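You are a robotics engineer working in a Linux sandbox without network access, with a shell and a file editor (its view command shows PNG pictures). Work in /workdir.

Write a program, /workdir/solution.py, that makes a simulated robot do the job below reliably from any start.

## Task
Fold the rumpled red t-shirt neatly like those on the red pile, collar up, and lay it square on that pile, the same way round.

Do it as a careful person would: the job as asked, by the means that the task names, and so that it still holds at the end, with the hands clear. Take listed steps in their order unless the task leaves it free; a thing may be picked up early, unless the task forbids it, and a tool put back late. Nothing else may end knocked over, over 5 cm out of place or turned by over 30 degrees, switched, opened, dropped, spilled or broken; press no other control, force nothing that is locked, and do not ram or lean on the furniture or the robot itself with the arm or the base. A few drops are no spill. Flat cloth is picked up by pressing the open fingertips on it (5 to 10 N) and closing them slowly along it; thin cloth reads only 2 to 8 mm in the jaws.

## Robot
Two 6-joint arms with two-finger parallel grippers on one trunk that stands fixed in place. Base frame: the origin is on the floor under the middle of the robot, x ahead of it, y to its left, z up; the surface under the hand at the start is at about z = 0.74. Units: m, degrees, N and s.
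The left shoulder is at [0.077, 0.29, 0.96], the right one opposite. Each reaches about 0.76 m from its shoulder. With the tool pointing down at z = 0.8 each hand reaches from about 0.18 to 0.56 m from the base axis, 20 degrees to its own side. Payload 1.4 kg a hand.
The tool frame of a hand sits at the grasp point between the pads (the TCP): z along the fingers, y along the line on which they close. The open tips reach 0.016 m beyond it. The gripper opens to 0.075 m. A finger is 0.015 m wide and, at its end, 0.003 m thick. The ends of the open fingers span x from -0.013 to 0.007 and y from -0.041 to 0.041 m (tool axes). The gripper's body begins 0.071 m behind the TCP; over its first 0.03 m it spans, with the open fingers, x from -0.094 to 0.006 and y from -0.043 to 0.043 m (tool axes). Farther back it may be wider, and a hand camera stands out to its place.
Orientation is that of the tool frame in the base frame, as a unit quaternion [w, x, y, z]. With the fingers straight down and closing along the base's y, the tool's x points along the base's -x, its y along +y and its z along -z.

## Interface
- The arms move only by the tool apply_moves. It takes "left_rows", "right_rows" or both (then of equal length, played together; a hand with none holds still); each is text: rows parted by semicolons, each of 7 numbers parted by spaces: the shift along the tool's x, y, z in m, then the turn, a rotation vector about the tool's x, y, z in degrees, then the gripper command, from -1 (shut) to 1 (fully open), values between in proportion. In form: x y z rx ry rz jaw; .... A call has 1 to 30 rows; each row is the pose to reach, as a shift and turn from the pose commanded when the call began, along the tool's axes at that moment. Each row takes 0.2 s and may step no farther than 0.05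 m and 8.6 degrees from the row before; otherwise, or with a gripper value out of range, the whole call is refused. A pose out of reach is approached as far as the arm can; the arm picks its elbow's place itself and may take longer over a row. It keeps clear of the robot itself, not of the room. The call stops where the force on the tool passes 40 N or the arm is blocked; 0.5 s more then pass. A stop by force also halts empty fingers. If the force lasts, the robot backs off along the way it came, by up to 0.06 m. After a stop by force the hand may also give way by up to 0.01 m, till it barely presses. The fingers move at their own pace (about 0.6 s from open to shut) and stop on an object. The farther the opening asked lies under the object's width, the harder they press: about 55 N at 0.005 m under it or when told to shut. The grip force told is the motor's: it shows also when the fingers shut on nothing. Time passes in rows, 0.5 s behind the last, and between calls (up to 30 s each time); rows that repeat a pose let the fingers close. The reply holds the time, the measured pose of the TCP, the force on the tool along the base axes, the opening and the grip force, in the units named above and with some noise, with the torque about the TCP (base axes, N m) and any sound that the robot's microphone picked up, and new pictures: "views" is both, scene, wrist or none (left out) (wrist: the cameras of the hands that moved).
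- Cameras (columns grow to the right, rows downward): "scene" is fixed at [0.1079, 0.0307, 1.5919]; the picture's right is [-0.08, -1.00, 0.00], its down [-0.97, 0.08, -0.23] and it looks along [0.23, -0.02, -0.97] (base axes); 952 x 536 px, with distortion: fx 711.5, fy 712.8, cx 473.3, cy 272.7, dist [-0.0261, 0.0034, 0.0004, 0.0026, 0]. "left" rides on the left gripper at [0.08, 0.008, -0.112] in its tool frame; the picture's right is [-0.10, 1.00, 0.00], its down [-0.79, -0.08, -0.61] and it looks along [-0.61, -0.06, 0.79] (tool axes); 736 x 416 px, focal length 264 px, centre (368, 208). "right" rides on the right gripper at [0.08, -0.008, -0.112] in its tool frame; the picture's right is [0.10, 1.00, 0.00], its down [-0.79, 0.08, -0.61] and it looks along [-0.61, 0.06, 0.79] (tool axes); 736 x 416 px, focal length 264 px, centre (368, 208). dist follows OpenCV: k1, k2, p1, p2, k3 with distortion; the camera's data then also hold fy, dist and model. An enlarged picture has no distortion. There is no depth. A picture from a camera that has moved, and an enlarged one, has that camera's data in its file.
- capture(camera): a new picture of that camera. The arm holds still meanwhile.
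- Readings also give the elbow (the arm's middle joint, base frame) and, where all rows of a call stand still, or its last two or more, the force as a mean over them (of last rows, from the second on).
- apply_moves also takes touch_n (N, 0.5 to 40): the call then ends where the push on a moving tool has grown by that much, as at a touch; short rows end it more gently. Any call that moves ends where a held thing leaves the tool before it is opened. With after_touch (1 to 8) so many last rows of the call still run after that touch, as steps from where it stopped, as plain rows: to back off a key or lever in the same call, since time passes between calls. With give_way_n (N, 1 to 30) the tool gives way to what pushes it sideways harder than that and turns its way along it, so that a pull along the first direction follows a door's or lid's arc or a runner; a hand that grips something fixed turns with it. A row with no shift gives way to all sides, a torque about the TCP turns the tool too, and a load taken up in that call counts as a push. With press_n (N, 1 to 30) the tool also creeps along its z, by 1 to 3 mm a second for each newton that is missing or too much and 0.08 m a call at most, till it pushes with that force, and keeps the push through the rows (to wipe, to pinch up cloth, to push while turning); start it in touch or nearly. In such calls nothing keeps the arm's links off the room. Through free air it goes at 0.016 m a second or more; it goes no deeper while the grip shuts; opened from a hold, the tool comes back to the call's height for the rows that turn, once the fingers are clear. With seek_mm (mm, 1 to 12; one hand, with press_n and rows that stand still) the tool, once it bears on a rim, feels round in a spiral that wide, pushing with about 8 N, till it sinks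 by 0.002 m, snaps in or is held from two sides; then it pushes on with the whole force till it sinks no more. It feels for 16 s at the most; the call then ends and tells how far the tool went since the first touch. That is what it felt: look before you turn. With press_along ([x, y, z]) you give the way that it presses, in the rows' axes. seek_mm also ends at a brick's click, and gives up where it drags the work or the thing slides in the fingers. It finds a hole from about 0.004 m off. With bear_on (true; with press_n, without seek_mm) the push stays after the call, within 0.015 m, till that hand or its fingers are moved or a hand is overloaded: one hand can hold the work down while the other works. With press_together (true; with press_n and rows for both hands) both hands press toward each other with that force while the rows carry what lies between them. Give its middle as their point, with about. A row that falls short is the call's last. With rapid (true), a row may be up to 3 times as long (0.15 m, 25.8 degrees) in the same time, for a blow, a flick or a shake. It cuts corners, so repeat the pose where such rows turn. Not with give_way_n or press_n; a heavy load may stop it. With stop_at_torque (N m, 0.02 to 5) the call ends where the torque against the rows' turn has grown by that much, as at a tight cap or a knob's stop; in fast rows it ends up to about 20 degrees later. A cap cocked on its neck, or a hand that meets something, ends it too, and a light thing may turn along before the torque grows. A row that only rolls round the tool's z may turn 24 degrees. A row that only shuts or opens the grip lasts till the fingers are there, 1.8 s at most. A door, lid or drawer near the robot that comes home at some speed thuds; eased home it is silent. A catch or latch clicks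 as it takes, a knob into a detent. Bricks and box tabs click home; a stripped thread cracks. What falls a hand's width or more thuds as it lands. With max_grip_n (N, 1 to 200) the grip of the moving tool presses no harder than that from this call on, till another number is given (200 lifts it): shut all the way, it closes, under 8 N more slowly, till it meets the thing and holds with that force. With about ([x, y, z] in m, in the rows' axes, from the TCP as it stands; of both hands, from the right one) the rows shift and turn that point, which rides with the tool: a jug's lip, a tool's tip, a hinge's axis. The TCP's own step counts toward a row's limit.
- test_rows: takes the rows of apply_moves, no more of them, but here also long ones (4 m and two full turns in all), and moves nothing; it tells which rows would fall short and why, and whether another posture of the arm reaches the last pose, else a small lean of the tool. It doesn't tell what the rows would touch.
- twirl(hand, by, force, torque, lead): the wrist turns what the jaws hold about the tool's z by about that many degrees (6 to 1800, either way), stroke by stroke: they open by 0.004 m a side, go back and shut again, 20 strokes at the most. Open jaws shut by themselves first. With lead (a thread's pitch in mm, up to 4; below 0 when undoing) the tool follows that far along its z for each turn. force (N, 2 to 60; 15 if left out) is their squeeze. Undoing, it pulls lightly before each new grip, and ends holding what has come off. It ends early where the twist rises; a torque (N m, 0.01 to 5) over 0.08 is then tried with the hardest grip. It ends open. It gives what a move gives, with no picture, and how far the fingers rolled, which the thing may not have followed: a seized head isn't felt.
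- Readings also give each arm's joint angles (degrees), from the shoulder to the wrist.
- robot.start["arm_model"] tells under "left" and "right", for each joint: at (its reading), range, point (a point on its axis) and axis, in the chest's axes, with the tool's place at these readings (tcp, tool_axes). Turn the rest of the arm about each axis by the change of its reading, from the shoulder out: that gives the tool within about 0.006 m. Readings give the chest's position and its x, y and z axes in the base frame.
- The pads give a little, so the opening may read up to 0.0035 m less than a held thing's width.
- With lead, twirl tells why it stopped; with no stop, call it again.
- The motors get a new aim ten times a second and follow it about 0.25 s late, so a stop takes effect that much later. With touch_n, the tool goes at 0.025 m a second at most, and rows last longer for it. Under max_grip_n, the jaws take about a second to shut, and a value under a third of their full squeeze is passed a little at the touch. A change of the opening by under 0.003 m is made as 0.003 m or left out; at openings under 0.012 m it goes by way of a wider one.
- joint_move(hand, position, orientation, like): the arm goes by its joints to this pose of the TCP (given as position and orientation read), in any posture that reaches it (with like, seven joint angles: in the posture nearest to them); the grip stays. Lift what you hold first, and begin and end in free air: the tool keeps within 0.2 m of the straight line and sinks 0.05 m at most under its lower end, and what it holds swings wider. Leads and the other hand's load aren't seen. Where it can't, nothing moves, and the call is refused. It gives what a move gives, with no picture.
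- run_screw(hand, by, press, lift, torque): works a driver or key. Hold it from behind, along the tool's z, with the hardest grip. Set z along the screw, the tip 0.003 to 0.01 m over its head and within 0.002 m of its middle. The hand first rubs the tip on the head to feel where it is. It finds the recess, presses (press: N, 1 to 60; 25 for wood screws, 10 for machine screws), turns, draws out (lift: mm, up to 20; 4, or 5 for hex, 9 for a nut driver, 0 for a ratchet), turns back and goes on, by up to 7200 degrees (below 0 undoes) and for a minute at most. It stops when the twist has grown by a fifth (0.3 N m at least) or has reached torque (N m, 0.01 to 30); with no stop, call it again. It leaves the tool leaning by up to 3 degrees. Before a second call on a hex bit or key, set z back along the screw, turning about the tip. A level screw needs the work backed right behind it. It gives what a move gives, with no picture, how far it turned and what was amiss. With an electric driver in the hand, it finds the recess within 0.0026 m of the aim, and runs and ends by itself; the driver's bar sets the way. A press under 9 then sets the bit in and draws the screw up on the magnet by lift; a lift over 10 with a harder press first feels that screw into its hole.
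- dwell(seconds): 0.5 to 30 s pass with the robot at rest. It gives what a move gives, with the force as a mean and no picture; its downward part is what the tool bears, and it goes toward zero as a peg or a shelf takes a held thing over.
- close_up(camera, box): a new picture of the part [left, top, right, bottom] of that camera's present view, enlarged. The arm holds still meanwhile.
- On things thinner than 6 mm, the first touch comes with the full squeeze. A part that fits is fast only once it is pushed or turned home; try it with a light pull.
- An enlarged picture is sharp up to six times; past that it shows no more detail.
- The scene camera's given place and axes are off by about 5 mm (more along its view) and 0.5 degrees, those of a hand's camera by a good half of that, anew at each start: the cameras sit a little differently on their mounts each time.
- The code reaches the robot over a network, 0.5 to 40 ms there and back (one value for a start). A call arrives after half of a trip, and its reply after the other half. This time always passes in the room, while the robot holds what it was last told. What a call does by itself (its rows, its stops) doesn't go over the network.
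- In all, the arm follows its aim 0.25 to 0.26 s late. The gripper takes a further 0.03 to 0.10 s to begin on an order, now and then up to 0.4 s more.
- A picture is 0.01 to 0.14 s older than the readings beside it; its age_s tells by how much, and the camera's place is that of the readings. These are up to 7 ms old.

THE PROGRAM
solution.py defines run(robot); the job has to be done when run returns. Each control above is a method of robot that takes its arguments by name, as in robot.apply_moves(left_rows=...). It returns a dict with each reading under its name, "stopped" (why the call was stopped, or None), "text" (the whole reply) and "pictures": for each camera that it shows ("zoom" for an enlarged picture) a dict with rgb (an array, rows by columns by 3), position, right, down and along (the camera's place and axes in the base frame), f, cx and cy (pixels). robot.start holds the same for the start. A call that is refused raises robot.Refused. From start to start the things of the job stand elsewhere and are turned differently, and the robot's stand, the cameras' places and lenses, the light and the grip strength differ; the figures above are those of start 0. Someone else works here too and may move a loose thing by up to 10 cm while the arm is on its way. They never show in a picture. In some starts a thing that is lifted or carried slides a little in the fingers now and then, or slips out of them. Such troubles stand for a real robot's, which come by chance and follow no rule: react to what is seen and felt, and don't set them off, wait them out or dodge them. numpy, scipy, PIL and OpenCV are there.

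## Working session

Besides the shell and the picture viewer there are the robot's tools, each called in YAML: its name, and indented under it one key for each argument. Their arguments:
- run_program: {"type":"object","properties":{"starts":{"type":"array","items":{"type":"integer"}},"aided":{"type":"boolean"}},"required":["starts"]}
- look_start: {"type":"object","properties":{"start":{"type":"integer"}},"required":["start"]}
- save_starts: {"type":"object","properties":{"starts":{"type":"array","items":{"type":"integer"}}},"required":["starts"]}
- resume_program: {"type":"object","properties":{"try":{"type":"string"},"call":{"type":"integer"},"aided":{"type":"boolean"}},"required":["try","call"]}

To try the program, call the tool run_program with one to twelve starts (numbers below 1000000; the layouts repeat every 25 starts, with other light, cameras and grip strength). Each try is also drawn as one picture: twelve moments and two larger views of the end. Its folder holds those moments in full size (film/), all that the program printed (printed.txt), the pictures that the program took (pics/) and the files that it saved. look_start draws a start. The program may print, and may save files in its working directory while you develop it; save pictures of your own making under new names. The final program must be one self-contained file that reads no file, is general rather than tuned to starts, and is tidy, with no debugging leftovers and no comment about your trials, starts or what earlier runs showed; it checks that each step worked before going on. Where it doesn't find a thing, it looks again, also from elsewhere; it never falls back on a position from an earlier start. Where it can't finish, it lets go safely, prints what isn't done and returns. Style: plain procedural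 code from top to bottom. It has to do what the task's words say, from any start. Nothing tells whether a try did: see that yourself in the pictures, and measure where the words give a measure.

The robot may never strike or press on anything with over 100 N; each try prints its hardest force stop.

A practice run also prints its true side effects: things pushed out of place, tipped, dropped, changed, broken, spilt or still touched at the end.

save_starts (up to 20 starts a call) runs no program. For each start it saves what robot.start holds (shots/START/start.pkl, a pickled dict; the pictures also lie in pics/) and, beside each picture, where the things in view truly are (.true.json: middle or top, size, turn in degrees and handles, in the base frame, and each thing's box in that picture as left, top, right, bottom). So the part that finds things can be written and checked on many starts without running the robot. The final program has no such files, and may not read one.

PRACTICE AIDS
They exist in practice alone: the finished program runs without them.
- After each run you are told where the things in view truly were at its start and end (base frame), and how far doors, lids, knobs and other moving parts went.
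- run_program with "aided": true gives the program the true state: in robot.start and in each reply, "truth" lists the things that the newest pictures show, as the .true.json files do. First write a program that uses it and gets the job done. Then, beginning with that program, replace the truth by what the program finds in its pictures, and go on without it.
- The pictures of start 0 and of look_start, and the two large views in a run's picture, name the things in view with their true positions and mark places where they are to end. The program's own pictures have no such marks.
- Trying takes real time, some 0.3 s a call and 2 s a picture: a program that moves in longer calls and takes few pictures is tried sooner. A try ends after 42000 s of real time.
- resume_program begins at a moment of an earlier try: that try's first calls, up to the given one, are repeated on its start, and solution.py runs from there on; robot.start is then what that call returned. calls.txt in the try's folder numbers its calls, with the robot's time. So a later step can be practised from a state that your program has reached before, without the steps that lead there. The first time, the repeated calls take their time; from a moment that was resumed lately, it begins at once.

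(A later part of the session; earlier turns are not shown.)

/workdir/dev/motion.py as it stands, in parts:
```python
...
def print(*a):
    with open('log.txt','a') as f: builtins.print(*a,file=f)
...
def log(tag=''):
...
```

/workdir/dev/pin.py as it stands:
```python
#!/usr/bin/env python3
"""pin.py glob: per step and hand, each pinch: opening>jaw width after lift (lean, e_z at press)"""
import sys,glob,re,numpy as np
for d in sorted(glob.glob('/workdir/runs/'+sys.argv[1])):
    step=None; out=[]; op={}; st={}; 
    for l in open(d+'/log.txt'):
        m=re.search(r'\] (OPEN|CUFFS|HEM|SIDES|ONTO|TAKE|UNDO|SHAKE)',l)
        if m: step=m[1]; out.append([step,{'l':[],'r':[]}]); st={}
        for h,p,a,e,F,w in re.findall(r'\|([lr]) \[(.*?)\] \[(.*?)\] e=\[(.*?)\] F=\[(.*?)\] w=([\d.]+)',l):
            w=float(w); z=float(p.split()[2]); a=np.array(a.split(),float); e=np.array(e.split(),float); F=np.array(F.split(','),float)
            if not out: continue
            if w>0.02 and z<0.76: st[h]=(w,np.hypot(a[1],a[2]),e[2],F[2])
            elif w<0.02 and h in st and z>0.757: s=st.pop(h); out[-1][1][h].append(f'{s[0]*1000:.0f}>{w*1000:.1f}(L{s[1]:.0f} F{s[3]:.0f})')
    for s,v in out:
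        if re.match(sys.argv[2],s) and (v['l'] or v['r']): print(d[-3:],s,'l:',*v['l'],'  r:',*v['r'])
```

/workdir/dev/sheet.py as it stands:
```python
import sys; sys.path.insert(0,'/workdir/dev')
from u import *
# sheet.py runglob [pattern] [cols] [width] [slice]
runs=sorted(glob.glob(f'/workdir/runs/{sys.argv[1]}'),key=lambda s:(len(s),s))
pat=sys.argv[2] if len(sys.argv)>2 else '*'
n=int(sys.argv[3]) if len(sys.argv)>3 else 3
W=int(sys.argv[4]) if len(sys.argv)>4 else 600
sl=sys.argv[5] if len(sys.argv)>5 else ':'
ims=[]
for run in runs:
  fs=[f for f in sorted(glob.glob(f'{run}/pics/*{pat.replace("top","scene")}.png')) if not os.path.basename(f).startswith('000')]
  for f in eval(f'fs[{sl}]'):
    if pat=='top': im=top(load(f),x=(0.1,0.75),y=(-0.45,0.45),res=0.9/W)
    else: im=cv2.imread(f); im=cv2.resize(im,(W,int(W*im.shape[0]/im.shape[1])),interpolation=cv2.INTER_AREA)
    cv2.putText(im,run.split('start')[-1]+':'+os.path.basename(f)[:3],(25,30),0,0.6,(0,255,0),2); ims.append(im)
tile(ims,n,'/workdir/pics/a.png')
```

```bash
cd /workdir; for r in runs/046_*; do echo $r; grep -E "SIDES|HEM|CUFFS|OPEN|marks|JUDGE|strip\?|!!|ONTO|SHAKE|UNDO|slid" $r/log.txt | dev/f 210; done; python3 dev/pin.py '046_*' 'SIDES|ONTO' | dev/f 200; python3 dev/lv.py '046_*' 5; cp pics/a.png pics/b.png; python3 dev/sheet.py '046_*' top 8 250
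```

```text
runs/046_start1100
[12|2.8] OPEN HEAP 170.05846532155752 [.289 -.044]
[1106|38.0] strip? [.355 .009 63.204] [.347 .014 59.827] widths [.098 .171 .235 .244 .258 .267 .274 .314 .349 .41 .432 .4 .294] ends [-.226 .167] neck [.14 .001] [2398 1786]
[1106|38.0] CUFFS {'left': ([.22  .179]) 'right': ([.553 -.019])} 5.964025222999433
[1737|67.2] HEM {'left': ([.294 .349]) 'right': ([.268 .079])} 6.635118283336466e-05
[2564|95.0] strip? [.428 .081 -1.114] [.428 .082 -.718] widths [.308 .304 .312 .312 .316 .318 .32 .318 .346 .376 .402 .394 .344] ends [-.24 .187] neck [.16 .] [1687 1633]
[2564|95.0] SIDES [.428 .082 -.623] {'left': ([.211 .007]) 'right': ([.588 -.003])} 3.467189602138418 6.4896619177789105
[2954|109.1] !! arms .001
[3001|110.2] !! arms -.002
[3052|111.6] !! arms -.002
[3808|132.1] strip? [.41 .022 -53.323] [.403 .016 -52.708] widths [.184 .183 .178 .175 .174 .171 .17 .168 .164 .16 .154 .151 .14] ends [-.243 .175] neck [.149 -.013] []
[3830|139.3] ONTO PILE [.388 .052 -53.323] [.33 -.294 1.245]
[4299|156.2] marks [.085 -.016 -.021 -4.525] wanted [.073 -.014 -.017 -6.171]
[4373|164.5] JUDGE size [234.32 202.199] low [-108.819 -97.587] high [125.501 104.613] out 7 neck [90.85 -10.803] hull [-64.227 -.865] miss 20
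runs/046_start1109
[22|6.5] OPEN HEAP -178.93735368850048 [.437 .192]
[468|21.8] SHAKE {'left': ([.542 .317]) 'right': ([.49  -.019])} False
[1157|49.4] SHAKE {'left': ([.447 .509]) 'right': ([.389 .118])} False
[2245|86.5] SHAKE {'left': ([.577 .409]) 'right': ([.253 .183])} True
[3146|115.3] SHAKE {'left': ([.464 .465]) 'right': ([.542 .093])} True
[3923|144.6] SHAKE {'left': ([.498 .427]) 'right': ([.491 .016])} False
runs/046_start1122
[15|3.4] OPEN HEAP -167.31232840086523 [.329 .191]
[1329|40.6] SHAKE {'left': ([.567 .24]) 'right': ([.487 -.158])} False
[2102|65.8] HEM {'left': ([.25  .417]) 'right': ([.238 .143])} .020764754270254447
[2965|92.1] strip? [.428 .263 -27.345] [.432 .272 -23.138] widths [.304 .307 .312 .315 .315 .315 .317 .32 .382 .409 .432 .421 .333] ends [-.241 .187] neck [.158 .018] [2543 1557]
[2965|92.1] SIDES [.43 .269 -23.865] {'left': ([.201 .29]) 'right': ([.533 .137])} 9.041782570891138 24.96517956661907
[4102|127.0] strip? [.426 .225 -54.29] [.442 .237 -54.271] widths [.148 .151 .151 .152 .152 .151 .154 .155 .154 .152 .152 .152 .138] ends [-.244 .157] neck [.143 .026] []
[4124|135.2] ONTO PILE [.393 .271 -54.29] [.577 .015 46.034]
[4624|154.3] marks [.092 .015 .012 1.387] wanted None
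[4734|161.9] JUDGE size [257.152 167.877] low [-115.618 -87.101] high [141.533 80.776] out 7 neck [102.323 8.147] hull [-52.452 11.344] miss 35
runs/046_start1202
[12|2.8] OPEN HEAP 155.9715667903168 [.281 .008]
[1196|35.5] strip? [.425 .051 55.695] [.418 .056 45.45] widths [.055 .173 .217 .238 .257 .274 .29 .341 .386 .41 .401 .391 .356] ends [-.217 .188] neck [.155 -.014] [2366 1977 83]
[1196|35.5] CUFFS {'left': ([.326 .262]) 'right': ([.6  -.037])} .019258429042550453
[1768|58.2] HEM {'left': ([.338 .187]) 'right': ([.334 -.085])} .004108210919649823
[2601|82.5] strip? [.463 .102 .323] [.463 .102 1.387] widths [.302 .308 .316 .32 .322 .322 .324 .326 .384 .39 .396 .4 .358] ends [-.244 .186] neck [.159 .002] [1869 1808]
[2601|82.5] SIDES [.463 .099 -.819] {'left': ([.624 .024]) 'right': ([.243 .027])} .22801216424966003 .47495467018845766
[3199|104.5] strip? [.486 .024 17.029] [.485 .026 19.618] widths [.165 .164 .163 .162 .16 .158 .156 .154 .15 .151 .149 .15 .151] ends [-.253 .173] neck [.154 .003] []
[3213|109.2] ONTO PILE [.448 .013 17.029] [.385 -.243 1.011]
[3907|124.2] marks [.09 -.009 -.007 -1.885] wanted [.079 .003 -.006 1.585]
[4013|132.0] JUDGE size [237.362 205.682] low [-115.121 -100.597] high [122.241 105.084] out 15 neck [95.75 -1.965] hull [-59.664 11.269] miss 24
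runs/046_start1203
[12|3.2] OPEN HEAP 129.5744345962284 [.418 -.197]
[1169|37.6] strip? [.478 -.17 65.834] [.471 -.166 54.981] widths [. .186 .204 .232 .256 .271 .287 .35 .39 .421 .414 .392 .359] ends [-.213 .187] neck [.155 -.017] [2621 2280]
[1169|37.6] CUFFS {'left': ([.347 .026]) 'right': ([.669 -.224])} .3235376653691097
[1632|59.5] strip? [.57 -.11 23.316] [.571 -.11 23.977] widths [.302 .309 .307 .315 .32 .322 .325 .328 .433 .46 .464 .39 .209] ends [-.244 .152] neck [.126 .009] [2239 2122]
[1632|59.5] HEM {'left': ([.318 -.068]) 'right': ([.422 -.324])} .011006986142924393
[2595|91.8] strip? [.517 -.026 9.875] [.517 -.026 9.197] widths [.311 .317 .321 .319 .321 .323 .324 .325 .398 .41 .403 .396 .349] ends [-.242 .185] neck [.158 -.001] [2053 1900]
[2596|91.8] SIDES [.517 -.028 8.567] {'left': ([.666 .082]) 'right': ([.287 .018])} .763291827010234 1.5538109405073428
[3364|117.0] strip? [.535 .058 15.756] [.538 .044 10.377] widths [.154 .157 .156 .158 .158 .156 .155 .154 .152 .153 .152 .151 .153] ends [-.249 .175] neck [.155 -.02] []
[3407|128.2] slid [.472 -.283 4.981] [.002 -.002]
[3421|133.2] ONTO PILE [.499 .046 15.756] [.478 -.292 3.981]
[4115|149.7] marks [.09 -.03 -.028 -3.925] wanted [.078 -.018 -.02 9.655]
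[4314|155.8] marks [.082 .009 -.005 13.719] wanted [.078 -.018 -.02 9.655]
[4536|162.0] marks [.078 -.019 -.031 17.819] wanted [.078 -.018 -.02 9.655]
[4602|169.0] JUDGE size [242.235 206.401] low [-119.007 -95.187] high [123.228 111.214] out 11 neck [84.99 -1.665] hull [-72.538 -14.504] miss 24
[4786|180.3] slid [.488 -.519 .302] [.01 -.038]
runs/046_start1213
[13|2.8] OPEN HEAP 151.5353407876937 [.241 .128]
[1088|35.7] strip? [.364 .105 65.265] [.362 .106 66.73] widths [.043 .085 .149 .175 .215 .242 .261 .276 .367 .426 .456 .407 .328] ends [-.212 .197] neck [.159 -.006] [2672 2162 111]
[1088|35.7] CUFFS {'left': ([.213 .265]) 'right': ([.568 .085])} 7.027298708078413
[1710|63.5] HEM {'left': ([.294 .239]) 'right': ([.27  -.039])} .009737206725060538
[2469|86.4] strip? [.431 .095 -.929] [.431 .095 -.252] widths [.304 .304 .31 .312 .314 .314 .316 .32 .35 .404 .404 .39 .314] ends [-.24 .184] neck [.157 .003] [1858 1598]
[2469|86.4] SIDES [.431 .094 -1.247] {'left': ([.211 .023]) 'right': ([.588 .014])} 1.060037183954756 .928126491632592
[3338|112.3] !! arms .003
[3417|118.9] strip? [.456 .037 -2.631] [.455 .047 2.957] widths [.15 .152 .154 .156 .154 .156 .154 .158 .156 .162 .158 .156 .158] ends [-.247 .177] neck [.153 .013] []
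[3433|123.8] ONTO PILE [.42 .039 -2.631] [.331 -.199 1.872]
[4149|140.1] marks [.08 .005 . -6.85] wanted [.075 .014 .005 -1.667]
[4229|147.3] JUDGE size [229.403 204.13] low [-115.347 -102.872] high [114.057 101.258] out 21 neck [92.386 3.861] hull [-64.068 24.664] miss 30
100 SIDES l: 38>2.3(L15 F7) 48>3.6(L16 F8) r: 37>.0(L41 F5) 48>2.0(L41 F6) 58>2.6(L41 F6)
100 ONTO l: 75>5.9(L20 F9) r: 20>4.3(L43 F6)
122 SIDES l: 37>3.7(L21 F7) r: 37>1.8(L41 F4) 48>3.4(L41 F2)
122 ONTO l: 75>7.7(L26 F8) r: 75>6.7(L36 F6)
202 SIDES l: 37>2.9(L41 F6) r: 37>2.9(L16 F6)
202 ONTO l: 22>6.5(L43 F5) r: 22>7.0(L26 F6)
203 SIDES l: 38>2.8(L41 F4) r: 36>3.1(L0 F5) 75>.0(L7 F-0)
203 ONTO l: 75>6.7(L41 F8) r: 74>6.2(L21 F7)
213 SIDES l: 37>3.2(L15 F5) r: 37>2.4(L40 F5) 48>3.8(L41 F4)
213 ONTO l: 75>8.4(L42 F11) r: 75>7.3(L25 F12)
```

View /workdir/pics/b.png

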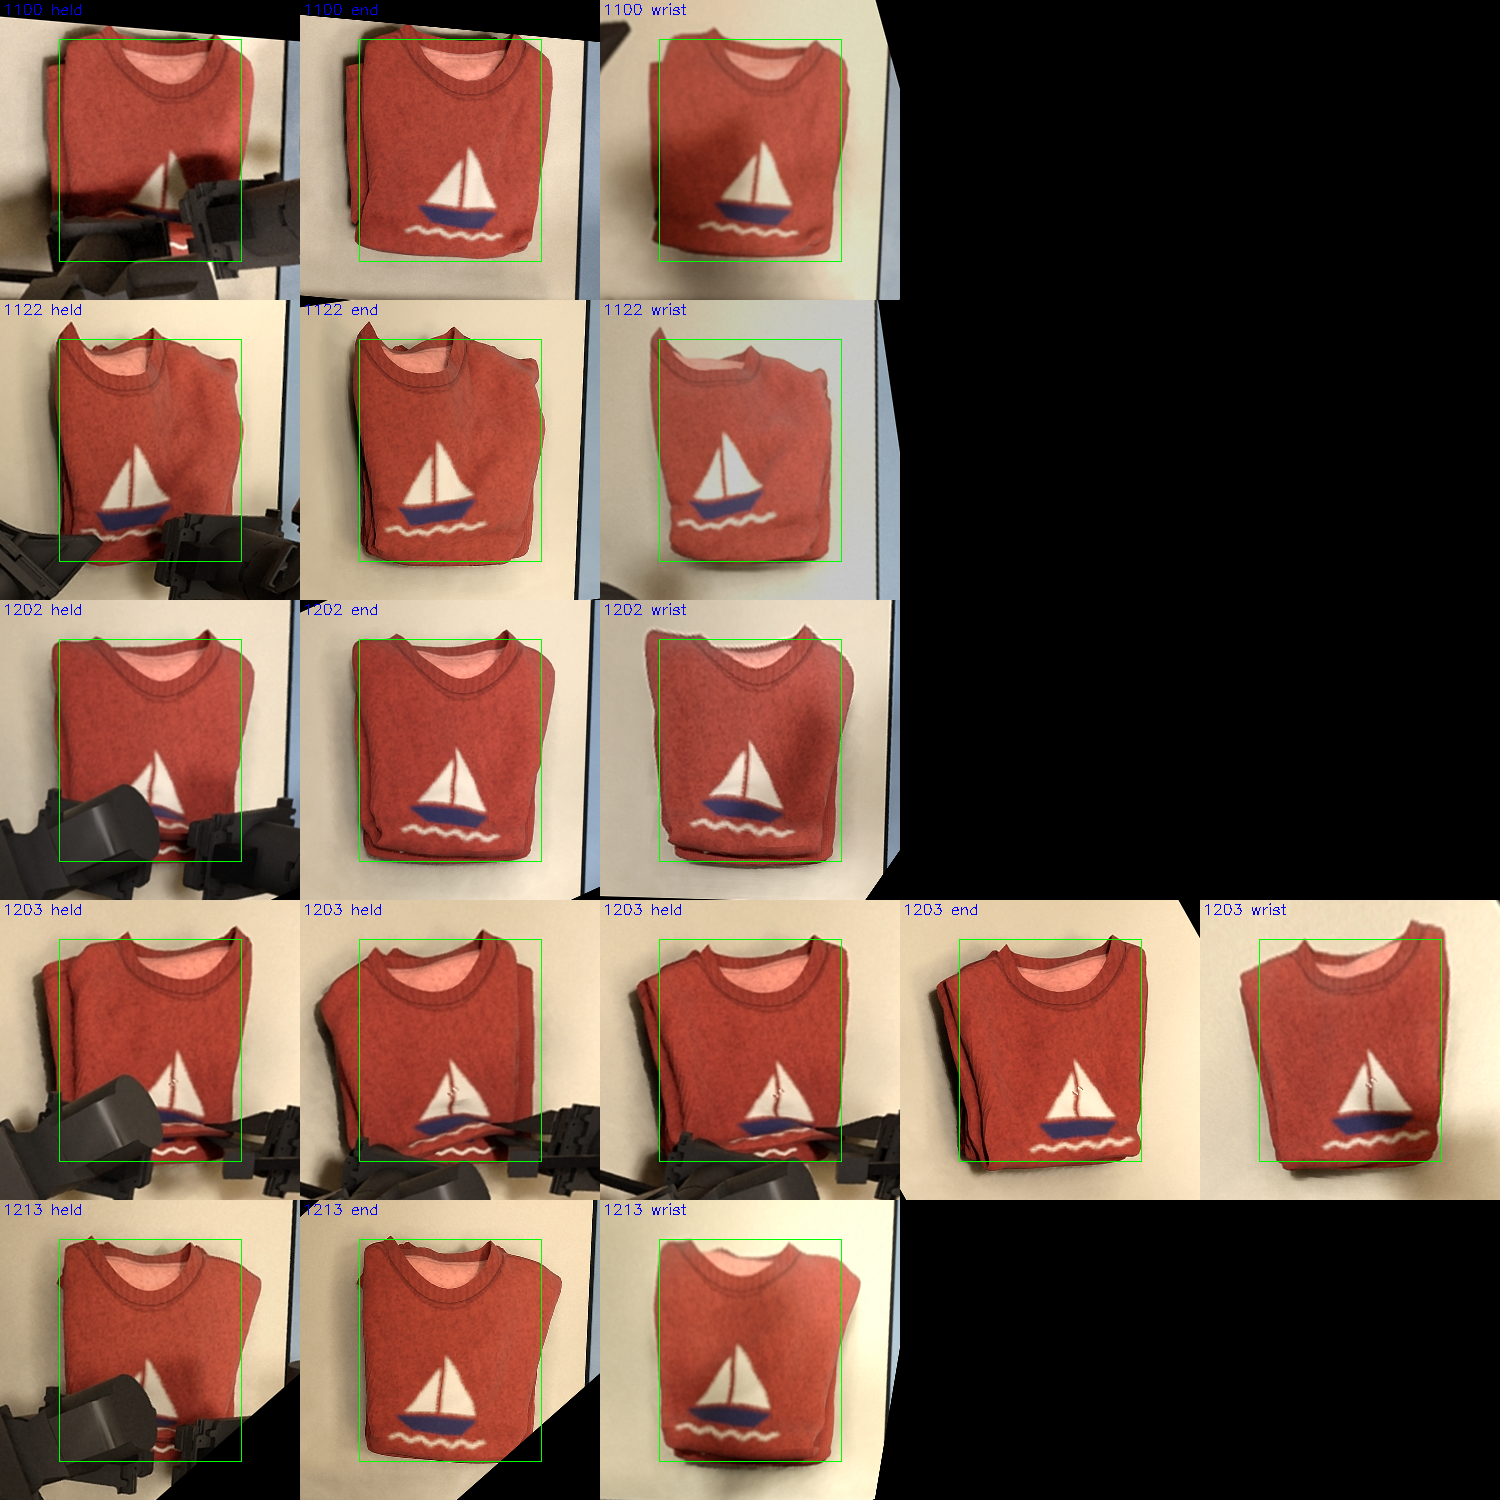

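View /workdir/pics/a.png

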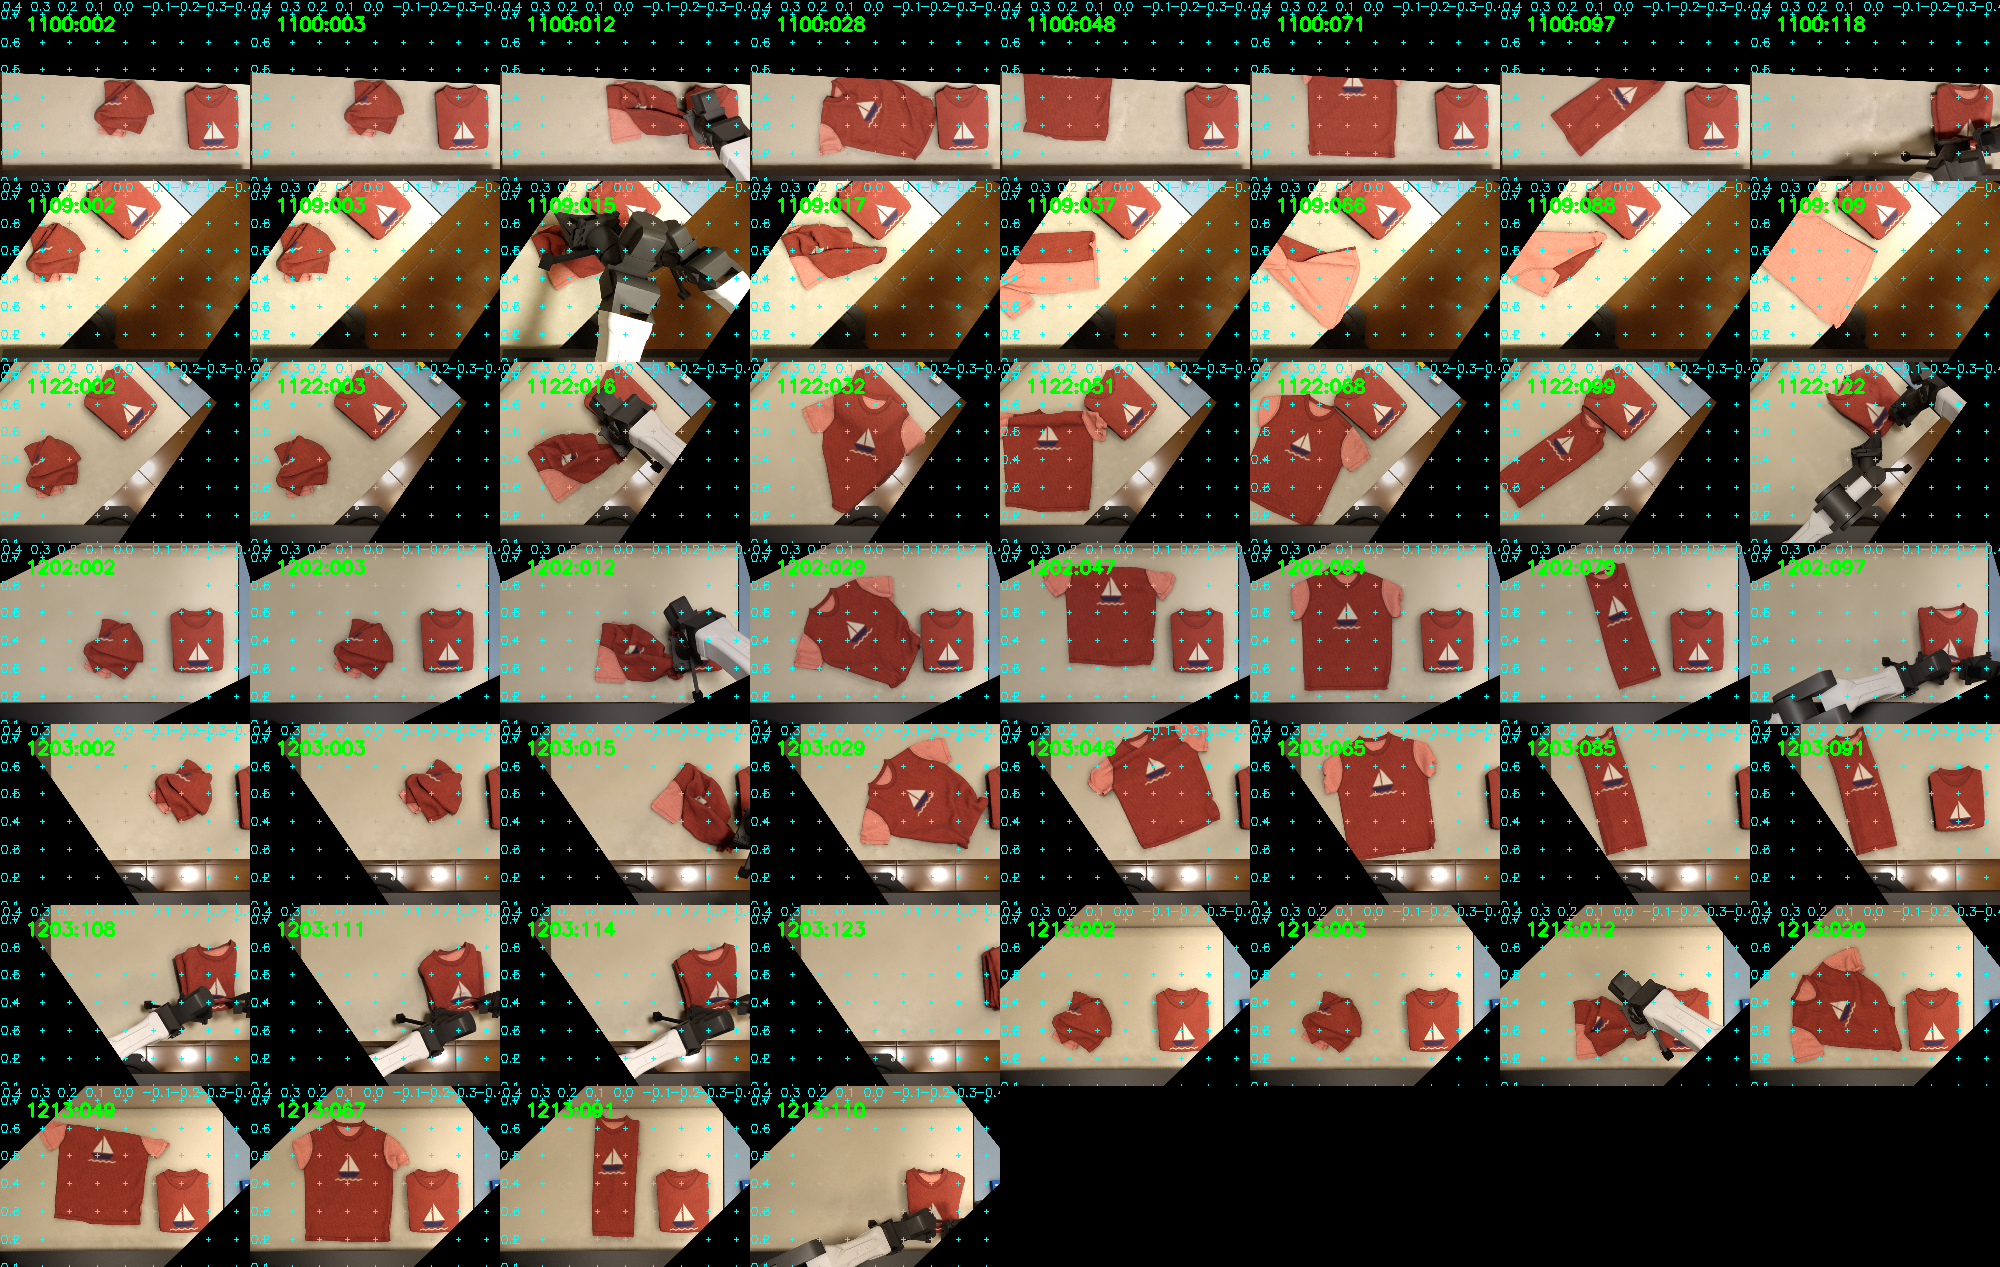

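```bash
cd /workdir && for n in 1100 1122 1202 1203 1213; do echo == $n; awk '/SIDES/{f=1} /strip\?/{if(f)exit} f' runs/046_start$n/log.txt | head -22 | dev/f 235; done
```

```text
== 1100
[2564|95.0] SIDES [.428 .082 -.623] {'left': ([.211 .007]) 'right': ([.588 -.003])} 3.467189602138418 6.4896619177789105
[2564|95.0] stance {'left': ([-1 -15 .]) 'right': ([-1 40 -.])} [(3 1) (54 53) (11 5) (77 71)]
[2574|99.3] |l [.215 .013 .801] [-1 . .] e=[-1 . 1] F=[2.0 -3.6 -.6] w=.038 |r [.591 .002 .8] [-1 40 .] e=[-1 -1 .] F=[3.3 3.7 1.2] w=.0366 
[2576|99.3] register left offset [.002 -.006 .002] [3.6 .3 .8] fit .94
[2577|99.3] register right offset [.005 .007 .001] [-2.5 1.1 1.3] fit 1.0
[2579|100.4] |l [.216 .001 .791] [-. -15 .] e=[1 -. 1] F=[-3.5 3.9 -.1] w=.038 |r [.586 .003 .789] [-1 40 -.] e=[-1 -2 -1] F=[4.3 3.6 -.6] w=.0366 
[2628|101.7] |l [.213 .001 .746] [-. -15 .] e=[-2 -. 4] F=[.0 .1 6.6] w=.038 |r [.592 .006 .749] [-1 41 .] e=[4 2 7] F=[.2 1.4 5.3] w=.0366 
[2718|103.4] |l [.211 .001 .746] [-. -16 -.] e=[-3 -. 3] F=[-1.4 1.6 4.7] w=.0023 |r [.592 .007 .748] [-1 42 .] e=[6 3 5] F=[4.5 3.6 2.6] w=.0 
[2758|104.2] |l [.214 .002 .764] [-. -15 -.] e=[-1 . -1] F=[2.1 -3.3 -3.6] w=.0023 |r [.587 .003 .762] [-1 40 -1] e=[. -1 -3] F=[.4 .3 -2.1] w=.0 
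[2814|105.3] |l [.215 .002 .765] [-1 -15 .] e=[-1 1 -1] F=[3.7 -3.8 -2.5] w=.0475 |r [.581 .005 .764] [-. 40 -1] e=[. -2 -2] F=[5.2 2.8 -1.4] w=.0479 
[2861|106.9] |l [.212 .001 .746] [-. -16 -.] e=[-3 -. 4] F=[-.7 3.2 8.1] w=.0475 |r [.588 .01 .75] [-1 41 .] e=[7 3 8] F=[4.9 4.1 5.5] w=.0479 
[2912|108.1] |l [.211 .001 .746] [-. -16 -.] e=[-3 -. 3] F=[-2.9 3.8 3.5] w=.0036 |r [.586 .011 .749] [-1 42 .] e=[7 4 6] F=[6.6 4.2 .9] w=.002 
[2954|109.1] |l [.215 .001 .765] [-1 -15 -.] e=[. -. .] F=[4.2 -3.9 -2.7] w=.0036 |r [.581 .007 .763] [-1 40 -1] e=[. . -2] F=[-1.9 -.5 -2.4] w=.002 
[2954|109.1] !! arms .001
[3001|110.2] |r [.581 .006 .765] [-1 40 -1] e=[. -1 -1] F=[6.3 4.9 -2.7] w=.0581 
[3001|110.2] !! arms -.002
[3052|111.6] |r [.587 .011 .751] [-1 41 .] e=[6 4 9] F=[-4.6 -3.2 6.4] w=.0581 
[3052|111.6] !! arms -.002
[3105|112.8] |r [.585 .013 .75] [-1 42 1] e=[6 6 7] F=[-7.4 -6.3 3.5] w=.003 
[3141|113.6] |r [.581 .008 .763] [-1 40 -1] e=[. 1 -2] F=[5.0 3.5 -2.7] w=.0026 
[3292|117.0] |l [.218 .148 1.08] [-71 21 -22] e=[4 -6 3] F=[1.3 -3.1 -2.3] w=.0036 |r [.438 -.139 1.085] [-52 19 21] e=[-5 5 -1] F=[-.4 1.0 -1.9] w=.0023 
[3637|123.8] |l [.267 .185 .787] [-54 . -1] e=[1 -1 -1] F=[-.1 -.2 2.3] w=.0036 |r [.488 -.099 .796] [-55 10 .] e=[1 2 1] F=[3.9 2.7 -.7] w=.002 
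== 1122
[2965|92.1] SIDES [.43 .269 -23.865] {'left': ([.201 .29]) 'right': ([.533 .137])} 9.041782570891138 24.96517956661907
[2965|92.1] stance {'left': ([-24 -18 8]) 'right': ([21 37 14])} [(8 7) (53 52) (82 78) (223 123)]
[2976|96.7] |l [.192 .286 .799] [-25 -20 -.] e=[-1 . -1] F=[-1.7 -.2 1.1] w=.037 |r [.526 .133 .801] [14 30 30] e=[1 1 1] F=[4.9 5.5 -.3] w=.037 
[2977|96.7] register left offset [-.015 -.006 .001] [-. -1.3 -3.2] fit .82
[2978|96.7] register right offset [-.008 -.006 -.002] [1.7 .6 -.7] fit .98
[2980|97.9] |l [.188 .283 .79] [-24 -18 8] e=[-1 . .] F=[.0 .3 .6] w=.037 |r [.52 .129 .792] [21 37 15] e=[1 1 2] F=[1.4 2.2 -.8] w=.037 
[2996|99.2] |l [.189 .283 .743] [-24 -18 8] e=[. -. 1] F=[.4 .0 1.4] w=.037 |r [.518 .129 .744] [21 37 15] e=[-1 1 2] F=[1.1 -.2 1.0] w=.037 
[3017|100.0] |l [.187 .284 .741] [-24 -19 8] e=[-2 1 2] F=[.6 .1 6.4] w=.037 |r [.518 .129 .741] [21 37 15] e=[-1 1 1] F=[-4.4 -4.7 2.9] w=.037 
[3039|100.7] |r [.518 .128 .739] [21 37 15] e=[-1 . 1] F=[-2.1 -2.1 1.3] w=.037 
[3063|101.4] |l [.184 .284 .741] [-24 -19 8] e=[-4 1 4] F=[.2 -.9 6.8] w=.037 |r [.519 .129 .738] [21 38 15] e=[. 1 3] F=[-4.3 -4.2 1.6] w=.037 
[3089|102.1] |r [.52 .131 .736] [21 38 15] e=[1 2 4] F=[-7.6 -7.2 3.8] w=.037 
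[3116|102.8] |r [.522 .132 .736] [21 38 15] e=[3 4 6] F=[-7.8 -8.6 3.5] w=.037 
[3172|104.0] |l [.182 .286 .741] [-24 -20 9] e=[-5 2 4] F=[-1.3 -.4 3.2] w=.0038 |r [.52 .133 .737] [21 38 15] e=[3 5 5] F=[-7.5 -8.9 3.8] w=.0018 
[3210|104.9] |l [.189 .283 .764] [-24 -18 8] e=[-. . -1] F=[2.7 .1 -2.4] w=.0037 |r [.519 .128 .765] [21 37 15] e=[-. . .] F=[8.0 10.1 -3.0] w=.0018 
[3245|106.0] |r [.518 .128 .764] [21 37 14] e=[-1 -. -2] F=[.6 .6 -2.4] w=.0483 
[3290|107.3] |r [.519 .129 .744] [21 37 15] e=[-. . 2] F=[-.3 -.9 2.1] w=.0483 
[3317|108.0] |r [.519 .128 .742] [21 37 15] e=[-. . 2] F=[.1 .5 1.9] w=.0483 
[3345|108.8] |r [.518 .129 .74] [21 37 15] e=[-. 1 2] F=[-.3 .3 1.7] w=.0483 
[3383|109.6] |r [.519 .129 .738] [21 37 15] e=[. 1 2] F=[4.2 4.5 -.2] w=.0483 
[3428|110.3] |r [.52 .13 .737] [21 38 15] e=[1 2 4] F=[-3.2 -3.5 2.3] w=.0483 
[3477|111.1] |r [.521 .132 .737] [21 38 15] e=[2 3 6] F=[4.9 4.0 1.7] w=.0483 
[3557|112.3] |r [.521 .132 .738] [21 38 16] e=[4 5 6] F=[8.4 9.4 .4] w=.0035 
== 1202
[2601|82.5] SIDES [.463 .099 -.819] {'left': ([.624 .024]) 'right': ([.243 .027])} .22801216424966003 .47495467018845766
[2601|82.5] stance {'left': ([-1 40 -1]) 'right': ([-16 -14 4])} [(5 2) (8 2) (45 41) (190 90)]
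[2610|86.7] |l [.613 .025 .801] [5 30 -20] e=[-2 -2 1] F=[8.6 -2.9 -.8] w=.0367 |r [.235 .03 .799] [-16 . .] e=[. . -1] F=[-.7 -1.2 3.2] w=.0372 
[2612|86.7] register left offset [-.006 . .002] [1.3 .4 -.9] fit .9
[2613|86.7] register right offset [-.009 .005 .001] [-3.6 -.3 1.9] fit .99
[2616|88.2] |l [.61 .024 .791] [-1 40 -1] e=[-2 -. 1] F=[3.7 -1.0 -.3] w=.0367 |r [.237 .032 .79] [-16 -14 4] e=[. -. -.] F=[-4.3 -4.1 1.9] w=.0372 
[2653|89.5] |l [.618 .021 .75] [-. 41 -1] e=[6 -3 8] F=[-.7 .0 5.9] w=.0367 |r [.235 .033 .746] [-16 -15 5] e=[-1 2 4] F=[-.6 -1.8 5.7] w=.0372 
[2721|90.6] |l [.618 .02 .751] [-. 42 -1] e=[8 -4 8] F=[1.0 -1.1 3.0] w=.0029 |r [.233 .036 .746] [-16 -15 5] e=[-1 3 3] F=[3.1 2.1 1.6] w=.0029 
[2764|91.3] |l [.612 .024 .763] [-1 40 -.] e=[. . -2] F=[-5.2 3.9 -.8] w=.0029 |r [.236 .032 .764] [-16 -15 4] e=[-. . -1] F=[-2.7 -2.0 -1.9] w=.0029 
[2878|93.9] |l [.647 -.012 1.077] [49 59 -20] e=[-3 -1 -7] F=[2.7 -2.1 -1.0] w=.0026 |r [.28 -.109 1.077] [-2 21 10] e=[3 3 -.] F=[-1.2 .0 -3.6] w=.0029 
[2910|94.6] |l [.654 -.014 1.078] [48 58 -22] e=[-6 -5 -5] F=[-14.0 4.0 -4.7] w=.0026 |r [.275 -.11 1.079] [-2 22 11] e=[7 4 2] F=[6.0 2.0 3.6] w=.0029 
[3130|100.4] |l [.643 .016 .765] [22 39 -10] e=[-3 2 -1] F=[-11.3 5.4 2.2] w=.0026 |r [.272 -.086 .761] [. 1 .] e=[4 2 1] F=[1.1 1.1 1.0] w=.0029 
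[3197|104.5] |l [.201 .56 .956] [23 . -.] e=[1 . -4] F=[1.8 2.6 -1.2] w=.0335 |r [.141 -.58 .961] [-4 -. -.] e=[1 -. 1] F=[-2.2 3.3 -2.1] w=.0338 
== 1203
[2596|91.8] SIDES [.517 -.028 8.567] {'left': ([.666 .082]) 'right': ([.287 .018])} .763291827010234 1.5538109405073428
[2596|91.8] line? -1 [.188 .168 .167 .166 .163] [.162 -.075 -.221 -.081]
[2596|91.8] stance {'left': ([-21 37 -15]) 'right': ([9 . .])} [(19 16) (23 19) (182 82) (183 83)]
[2604|95.7] |l [.677 .068 .801] [-19 40 -20] e=[2 1 1] F=[6.9 -1.8 .3] w=.0381 |r [.3 .004 .803] [8 -. .] e=[4 -. 3] F=[.1 .5 2.0] w=.0367 
[2606|95.7] register left offset [.01 -.015 .001] [.2 -.7 .1] fit 1.0
[2608|95.7] register right offset [.01 -.009 .001] [-1.9 -.9 -1.1] fit .75
[2609|96.6] |l [.673 .07 .791] [-21 38 -15] e=[2 1 1] F=[2.8 -1.1 .2] w=.0381 |r [.299 .008 .791] [8 -. -.] e=[2 -1 1] F=[-1.4 -2.6 .4] w=.0367 
[2643|97.9] |l [.673 .068 .748] [-21 38 -15] e=[3 -1 6] F=[.8 -.1 3.6] w=.0381 |r [.297 .01 .744] [8 -. .] e=[-. 1 2] F=[-.2 -1.4 4.1] w=.0364 
[2680|98.7] |r [.297 .01 .743] [8 -. .] e=[-. . 3] F=[-.2 -1.4 5.4] w=.0364 
[2753|99.8] |l [.673 .065 .748] [-21 38 -16] e=[5 -5 5] F=[-4.2 .8 2.8] w=.0028 |r [.296 .011 .743] [8 . .] e=[1 2 2] F=[-2.4 -4.9 4.9] w=.0034 
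[2806|100.7] |l [.669 .068 .764] [-21 37 -15] e=[-2 -1 -1] F=[13.8 -4.9 -3.2] w=.0028 |r [.298 .01 .764] [8 -. .] e=[1 1 -1] F=[4.1 5.0 -2.3] w=.0031 
[2904|103.1] |l [.665 .16 1.074] [-22 59 -11] e=[-6 -3 -6] F=[-1.4 -.2 -2.3] w=.0028 |r [.298 .064 1.072] [11 21 20] e=[2 2 -2] F=[-.4 -4.6 -5.3] w=.0031 
[2929|103.8] |l [.672 .161 1.074] [-22 58 -11] e=[-8 -4 -6] F=[-14.4 2.6 -5.3] w=.0028 |r [.293 .062 1.075] [11 22 20] e=[7 3 1] F=[6.5 4.7 2.3] w=.0031 
[3205|110.7] |l [.716 -.013 .872] [-8 62 -23] e=[-3 -2 -4] F=[-8.0 3.4 .5] w=.0028 |r [.346 -.11 .871] [14 1 .] e=[5 2 .] F=[-.5 -.7 .7] w=.0031 
[3296|112.8] |l [.678 .136 .762] [-20 39 -1] e=[-1 -3 -1] F=[6.4 -2.8 -.5] w=.0028 |r [.303 .041 .758] [14 1 1] e=[3 3 1] F=[-1.2 -3.8 1.2] w=.0031 
[3361|117.0] |l [.202 .559 .961] [-8 . -.] e=[2 -1 1] F=[1.4 2.8 .8] w=.0339 |r [.141 -.581 .96] [-4 -. -.] e=[1 -1 .] F=[-1.5 -.4 -1.8] w=.0342 
== 1213
[2469|86.4] SIDES [.431 .094 -1.247] {'left': ([.211 .023]) 'right': ([.588 .014])} 1.060037183954756 .928126491632592
[2470|86.4] stance {'left': ([-1 -15 .]) 'right': ([-1 40 -1])} [(4 1) (65 60) (9 5) (74 67)]
[2479|90.7] |l [.215 .02 .8] [-1 -. -.] e=[1 -. -.] F=[-.5 1.0 2.5] w=.0367 |r [.589 .012 .802] [-1 40 -.] e=[-2 1 2] F=[-10.2 -7.0 1.6] w=.0367 
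[2480|90.7] register left offset [.005 -.005 -.001] [3.2 -.8 -.5] fit .95
[2481|90.7] register right offset [-. -.003 -.002] [1.1 -1.8 -1] fit 1.0
[2483|91.8] |l [.22 .018 .79] [-1 -15 .] e=[2 -. .] F=[-3.7 4.3 .3] w=.0367 |r [.581 .011 .791] [-1 40 -1] e=[-. -. 1] F=[6.8 4.9 .2] w=.0367 
[2507|93.1] |l [.218 .017 .744] [-1 -15 .] e=[-. -1 2] F=[-.8 2.3 2.9] w=.0367 |r [.583 .012 .745] [-1 40 -1] e=[2 1 3] F=[-4.1 -2.7 2.2] w=.0367 
[2534|93.9] |l [.217 .017 .744] [-1 -15 .] e=[-1 -1 4] F=[.2 1.6 4.6] w=.0367 |r [.584 .012 .744] [-2 40 -1] e=[3 1 4] F=[-6.1 -3.5 4.7] w=.0367 
[2587|95.0] |l [.213 .017 .744] [-1 -16 -.] e=[-3 -1 3] F=[3.1 -2.2 -.1] w=.0035 |r [.585 .013 .744] [-2 41 -1] e=[5 1 3] F=[-7.4 -5.7 2.7] w=.0024 
[2638|95.7] |l [.218 .019 .765] [-1 -15 .] e=[-. 1 -.] F=[-.4 .8 -2.3] w=.0032 |r [.582 .011 .765] [-1 40 -1] e=[1 -1 -.] F=[6.6 4.7 -2.5] w=.0024 
[2709|97.4] |r [.582 .011 .765] [-1 40 -1] e=[. -. -1] F=[-4.5 -4.5 .0] w=.0476 
[2761|98.7] |r [.584 .012 .745] [-1 40 -1] e=[2 . 3] F=[-5.2 -3.6 2.6] w=.0479 
[2791|99.4] |r [.586 .012 .745] [-1 41 -1] e=[4 1 5] F=[-4.9 -3.1 3.8] w=.0479 
[2845|100.6] |r [.585 .012 .745] [-1 41 -1] e=[5 . 4] F=[8.9 6.6 -.3] w=.0038 
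[2880|101.3] |r [.583 .012 .765] [-1 40 -1] e=[1 . -.] F=[6.6 6.0 -3.1] w=.0038 
[2974|103.7] |l [.237 -.048 1.076] [2 10 -20] e=[2 1 1] F=[-3.9 4.5 -6.0] w=.0032 |r [.609 -.051 1.072] [-12 50 20] e=[-1 -2 -4] F=[-9.3 -3.1 -5.4] w=.0038 
[3014|104.6] |l [.229 -.049 1.075] [2 10 -20] e=[4 . .] F=[3.4 -.3 -1.8] w=.0032 |r [.616 -.051 1.073] [-12 49 20] e=[-3 -2 -3] F=[-13.1 -5.3 -6.1] w=.0038 
[3288|111.4] |l [.229 .009 .785] [-. . -.] e=[1 -2 -.] F=[-2.1 4.0 2.5] w=.0032 |r [.614 .011 .784] [-6 49 10] e=[-2 . -2] F=[6.5 4.7 -3.1] w=.0038 
[3338|112.3] |l [.232 -.026 .758] [-. . -.] e=[3 -2 .] F=[-2.2 5.7 2.4] w=.0032 |r [.616 -.023 .759] [-1 50 1] e=[-. 1 1] F=[-9.9 -5.8 3.0] w=.0038 
[3338|112.3] !! arms .003
[3413|118.9] |l [.202 .561 .96] [. -. .] e=[2 1 -.] F=[-.7 -1.4 -1.4] w=.0343 |r [.141 -.58 .959] [-4 . -.] e=[1 . -1] F=[.6 -2.3 1.3] w=.0339 
```

```bash
cd /workdir && cat > dev/tilt.py <<'E'
import re,glob,sys,numpy as np
num=lambda s:[float(x) for x in re.findall(r'-?\d+\.?\d*(?:e-?\+?\d+)?',s)]
R=[]
for d in sorted(glob.glob('/workdir/runs/'+sys.argv[1])):
    step=None; reg={}; last={}
    for l in open(d+'/log.txt'):
        m=re.search(r'\] (OPEN HEAP|CUFFS|HEM|SIDES|ONTO|SHAKE|UNDOUBLE|TAKE)',l)
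        if m: step=m.group(1)
        m=re.search(r'register (\w+) offset (.*)',l)
        if m: v=num(m.group(2)); reg[m.group(1)[0]]=v
        for m in re.finditer(r'\|([lr]) (\[.*?w=[\d.]+)',l):
            h=m.group(1); v=num(m.group(2))
            if h in reg and v[12]<0.009:
                w=reg.pop(h); psi=np.radians(v[3]); slope=w[3]*np.cos(psi)+w[4]*np.sin(psi)
                own=v[5]*np.cos(psi)-v[4]*np.sin(psi)
                R.append((step,d.split('start')[1],h,slope,slope+own,w[6],v[12]*1000,np.hypot(v[4],v[5])))
for st in ('OPEN HEAP','CUFFS','HEM','SIDES','ONTO'):
    r=sorted([x for x in R if x[0]==st],key=lambda x:abs(x[4]))
    print(st,' '.join(f"{abs(x[4]):.1f}:{x[6]:.1f}" for x in r))
    a=np.array([(abs(x[4]),x[6],x[7]) for x in r]); print('   corr tilt',np.corrcoef(a[:,0],a[:,1])[0,1].round(2),'lean',np.corrcoef(a[:,2],a[:,1])[0,1].round(2))
E
python3 dev/tilt.py '04[03456]_*'
```

```text
OPEN HEAP 0.0:2.7 0.0:3.2 0.0:3.2 0.1:3.8 0.1:2.3 0.1:3.7 0.1:3.1 0.1:3.2 0.2:3.1 0.2:2.9 0.2:2.0 0.2:3.2 0.2:3.2 0.2:3.2 0.2:3.8 0.3:3.2 0.3:2.9 0.3:2.9 0.3:2.9 0.3:2.2 0.3:4.0 0.3:3.2 0.3:3.4 0.4:3.3 0.4:2.9 0.4:2.6 0.4:3.9 0.4:2.4 0.4:2.4 0.4:3.5 0.4:3.6 0.4:3.7 0.5:2.2 0.5:3.5 0.5:1.7 0.5:3.4 0.5:2.9 0.6:2.9 0.6:2.6 0.6:3.1 0.6:3.3 0.6:2.3 0.6:2.7 0.7:3.8 0.7:3.4 0.8:3.0 0.8:3.2 0.8:3.8 0.9:2.8 0.9:3.3 0.9:2.6 0.9:3.3 0.9:2.3 1.0:2.9 1.0:3.8 1.0:5.1 1.1:3.4 1.1:3.6 1.2:3.4 1.3:2.9 1.3:3.0 1.3:2.9 1.4:3.3 1.6:2.6 1.9:3.2 2.0:3.4 2.1:2.9 2.2:4.3 2.7:2.2 2.9:2.4 2.9:3.2 3.4:2.3
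   corr tilt -0.07 lean 0.1
CUFFS 0.0:2.7 0.0:2.6 0.1:3.9 0.1:1.9 0.1:2.9 0.1:2.5 0.1:2.3 0.2:1.9 0.2:4.8 0.2:2.0 0.2:2.0 0.2:2.6 0.3:2.8 0.3:2.2 0.4:2.0 0.4:2.8 0.4:3.2 0.5:2.6 0.7:1.9 0.7:2.2 0.9:7.0 0.9:2.9 0.9:3.3 1.0:3.9 1.0:2.6 1.0:2.1 1.1:2.2 1.1:2.5 1.1:3.2 1.2:2.0 1.2:2.1 1.2:2.2 1.3:2.0 1.4:2.0 1.4:1.9 1.6:3.6 1.7:2.3 1.7:3.8 1.7:2.3 1.7:2.0 1.7:0.0 1.7:1.9 1.8:2.4 1.9:1.8 1.9:2.4 1.9:2.6 2.0:2.0 2.0:2.4 2.0:1.1 2.1:3.5 2.1:2.2 2.1:2.4 2.1:2.3 2.2:3.0 2.4:2.5 2.7:2.2 2.7:2.6 2.7:2.3 2.8:2.1 2.9:2.2 3.1:2.6 3.2:4.3 3.4:5.5 3.4:1.9 3.6:2.9 3.7:2.3 3.9:2.3 3.9:3.3 4.1:2.7 4.8:3.8
   corr tilt 0.06 lean -0.01
HEM 0.0:3.0 0.1:2.9 0.1:3.0 0.1:2.9 0.1:4.4 0.1:2.5 0.2:3.0 0.2:4.2 0.3:3.0 0.4:2.9 0.5:2.5 0.5:2.9 0.6:2.8 0.6:3.2 0.7:2.8 0.7:3.0 0.8:2.7 0.8:2.6 0.8:2.3 0.8:3.4 0.8:3.0 0.8:3.1 0.8:3.0 0.9:2.9 0.9:2.4 0.9:2.5 0.9:3.0 1.0:2.9 1.0:2.8 1.1:2.9 1.1:2.7 1.1:2.2 1.1:3.1 1.1:2.9 1.2:3.0 1.2:2.9 1.2:2.9 1.3:3.4 1.3:3.0 1.4:3.0 1.5:4.3 1.6:2.7 1.7:3.0 1.9:2.4 1.9:3.2 2.0:3.5 2.0:4.6 2.2:3.0 2.2:2.2 2.2:2.6 2.3:2.9 2.3:3.1 2.5:3.1 2.5:2.7 2.6:2.6 2.6:2.9 2.6:3.0 2.8:2.8 2.8:3.5 2.9:2.5 2.9:2.9 3.0:3.0 3.2:2.2 3.2:3.1 3.4:2.9 3.7:2.9 3.9:3.4 4.1:2.9 4.2:2.8 4.4:2.6 4.5:2.6 4.5:2.4 5.1:2.9 5.2:2.5 5.4:3.0 5.5:4.6
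   corr tilt -0.02 lean 0.07
SIDES 0.0:4.0 0.0:2.1 0.0:2.7 0.1:2.7 0.2:3.2 0.2:2.5 0.2:3.2 0.2:3.2 0.2:3.6 0.2:3.2 0.2:3.6 0.2:2.5 0.3:2.0 0.3:3.3 0.3:2.9 0.3:0.0 0.3:2.7 0.4:2.6 0.5:3.8 0.6:2.2 0.6:3.2 0.6:3.7 0.6:3.8 0.7:2.8 0.7:3.0 0.7:3.3 0.7:4.1 0.8:2.3 0.8:3.1 0.8:3.1 0.9:2.8 1.0:3.2 1.0:3.2 1.0:2.3 1.1:3.4 1.1:2.5 1.2:3.6 1.4:3.0 1.5:2.4 1.5:2.4 1.6:3.3 1.6:2.4 1.6:3.3 1.7:2.0 1.7:3.7 1.7:3.4 1.8:0.0 1.8:3.2 1.8:2.9 2.0:3.4 2.0:3.4 2.1:4.0 2.2:1.8 2.4:2.9 2.4:2.2 2.5:3.2 2.5:3.6 2.7:2.9 2.7:2.3 2.8:3.1 2.9:3.4 2.9:2.3 2.9:3.5 2.9:0.0 3.0:4.0 3.1:3.0 3.1:3.1 3.2:4.4 3.2:1.9 3.5:0.0 3.6:2.3 3.9:2.9 3.9:3.3 4.0:0.0 4.9:3.2 5.2:3.6 5.3:3.3 6.2:2.2
   corr tilt -0.12 lean -0.05
ONTO 0.1:6.5 0.1:7.4 0.2:7.7 0.2:7.6 0.2:6.8 0.2:7.0 0.2:8.4 0.2:6.8 0.3:5.3 0.3:7.0 0.3:5.6 0.4:5.2 0.5:6.2 0.5:2.0 0.6:5.0 0.6:6.5 0.7:5.1 0.7:5.9 0.8:6.2 0.8:3.9 0.9:5.9 1.0:5.9 1.0:5.0 1.0:7.7 1.2:5.8 1.2:6.9 1.2:4.6 1.3:5.3 1.3:5.6 1.4:4.8 1.4:7.5 1.4:4.6 1.4:4.4 1.5:4.7 1.6:6.7 1.6:5.8 1.6:5.3 1.6:6.4 1.7:7.3 1.7:7.0 1.8:3.6 1.8:6.5 1.9:4.0 1.9:7.8 1.9:6.1 2.0:4.5 2.0:6.7 2.0:7.8 2.3:8.0 2.5:7.6 2.6:6.7 2.7:4.8 2.7:4.9 2.7:6.7 2.8:5.4 2.9:4.3 3.0:4.0 3.2:6.7 3.4:4.7 3.7:3.5 3.7:6.7 3.7:4.6 5.3:5.0 6.1:4.8
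   corr tilt -0.25 lean 0.37
```

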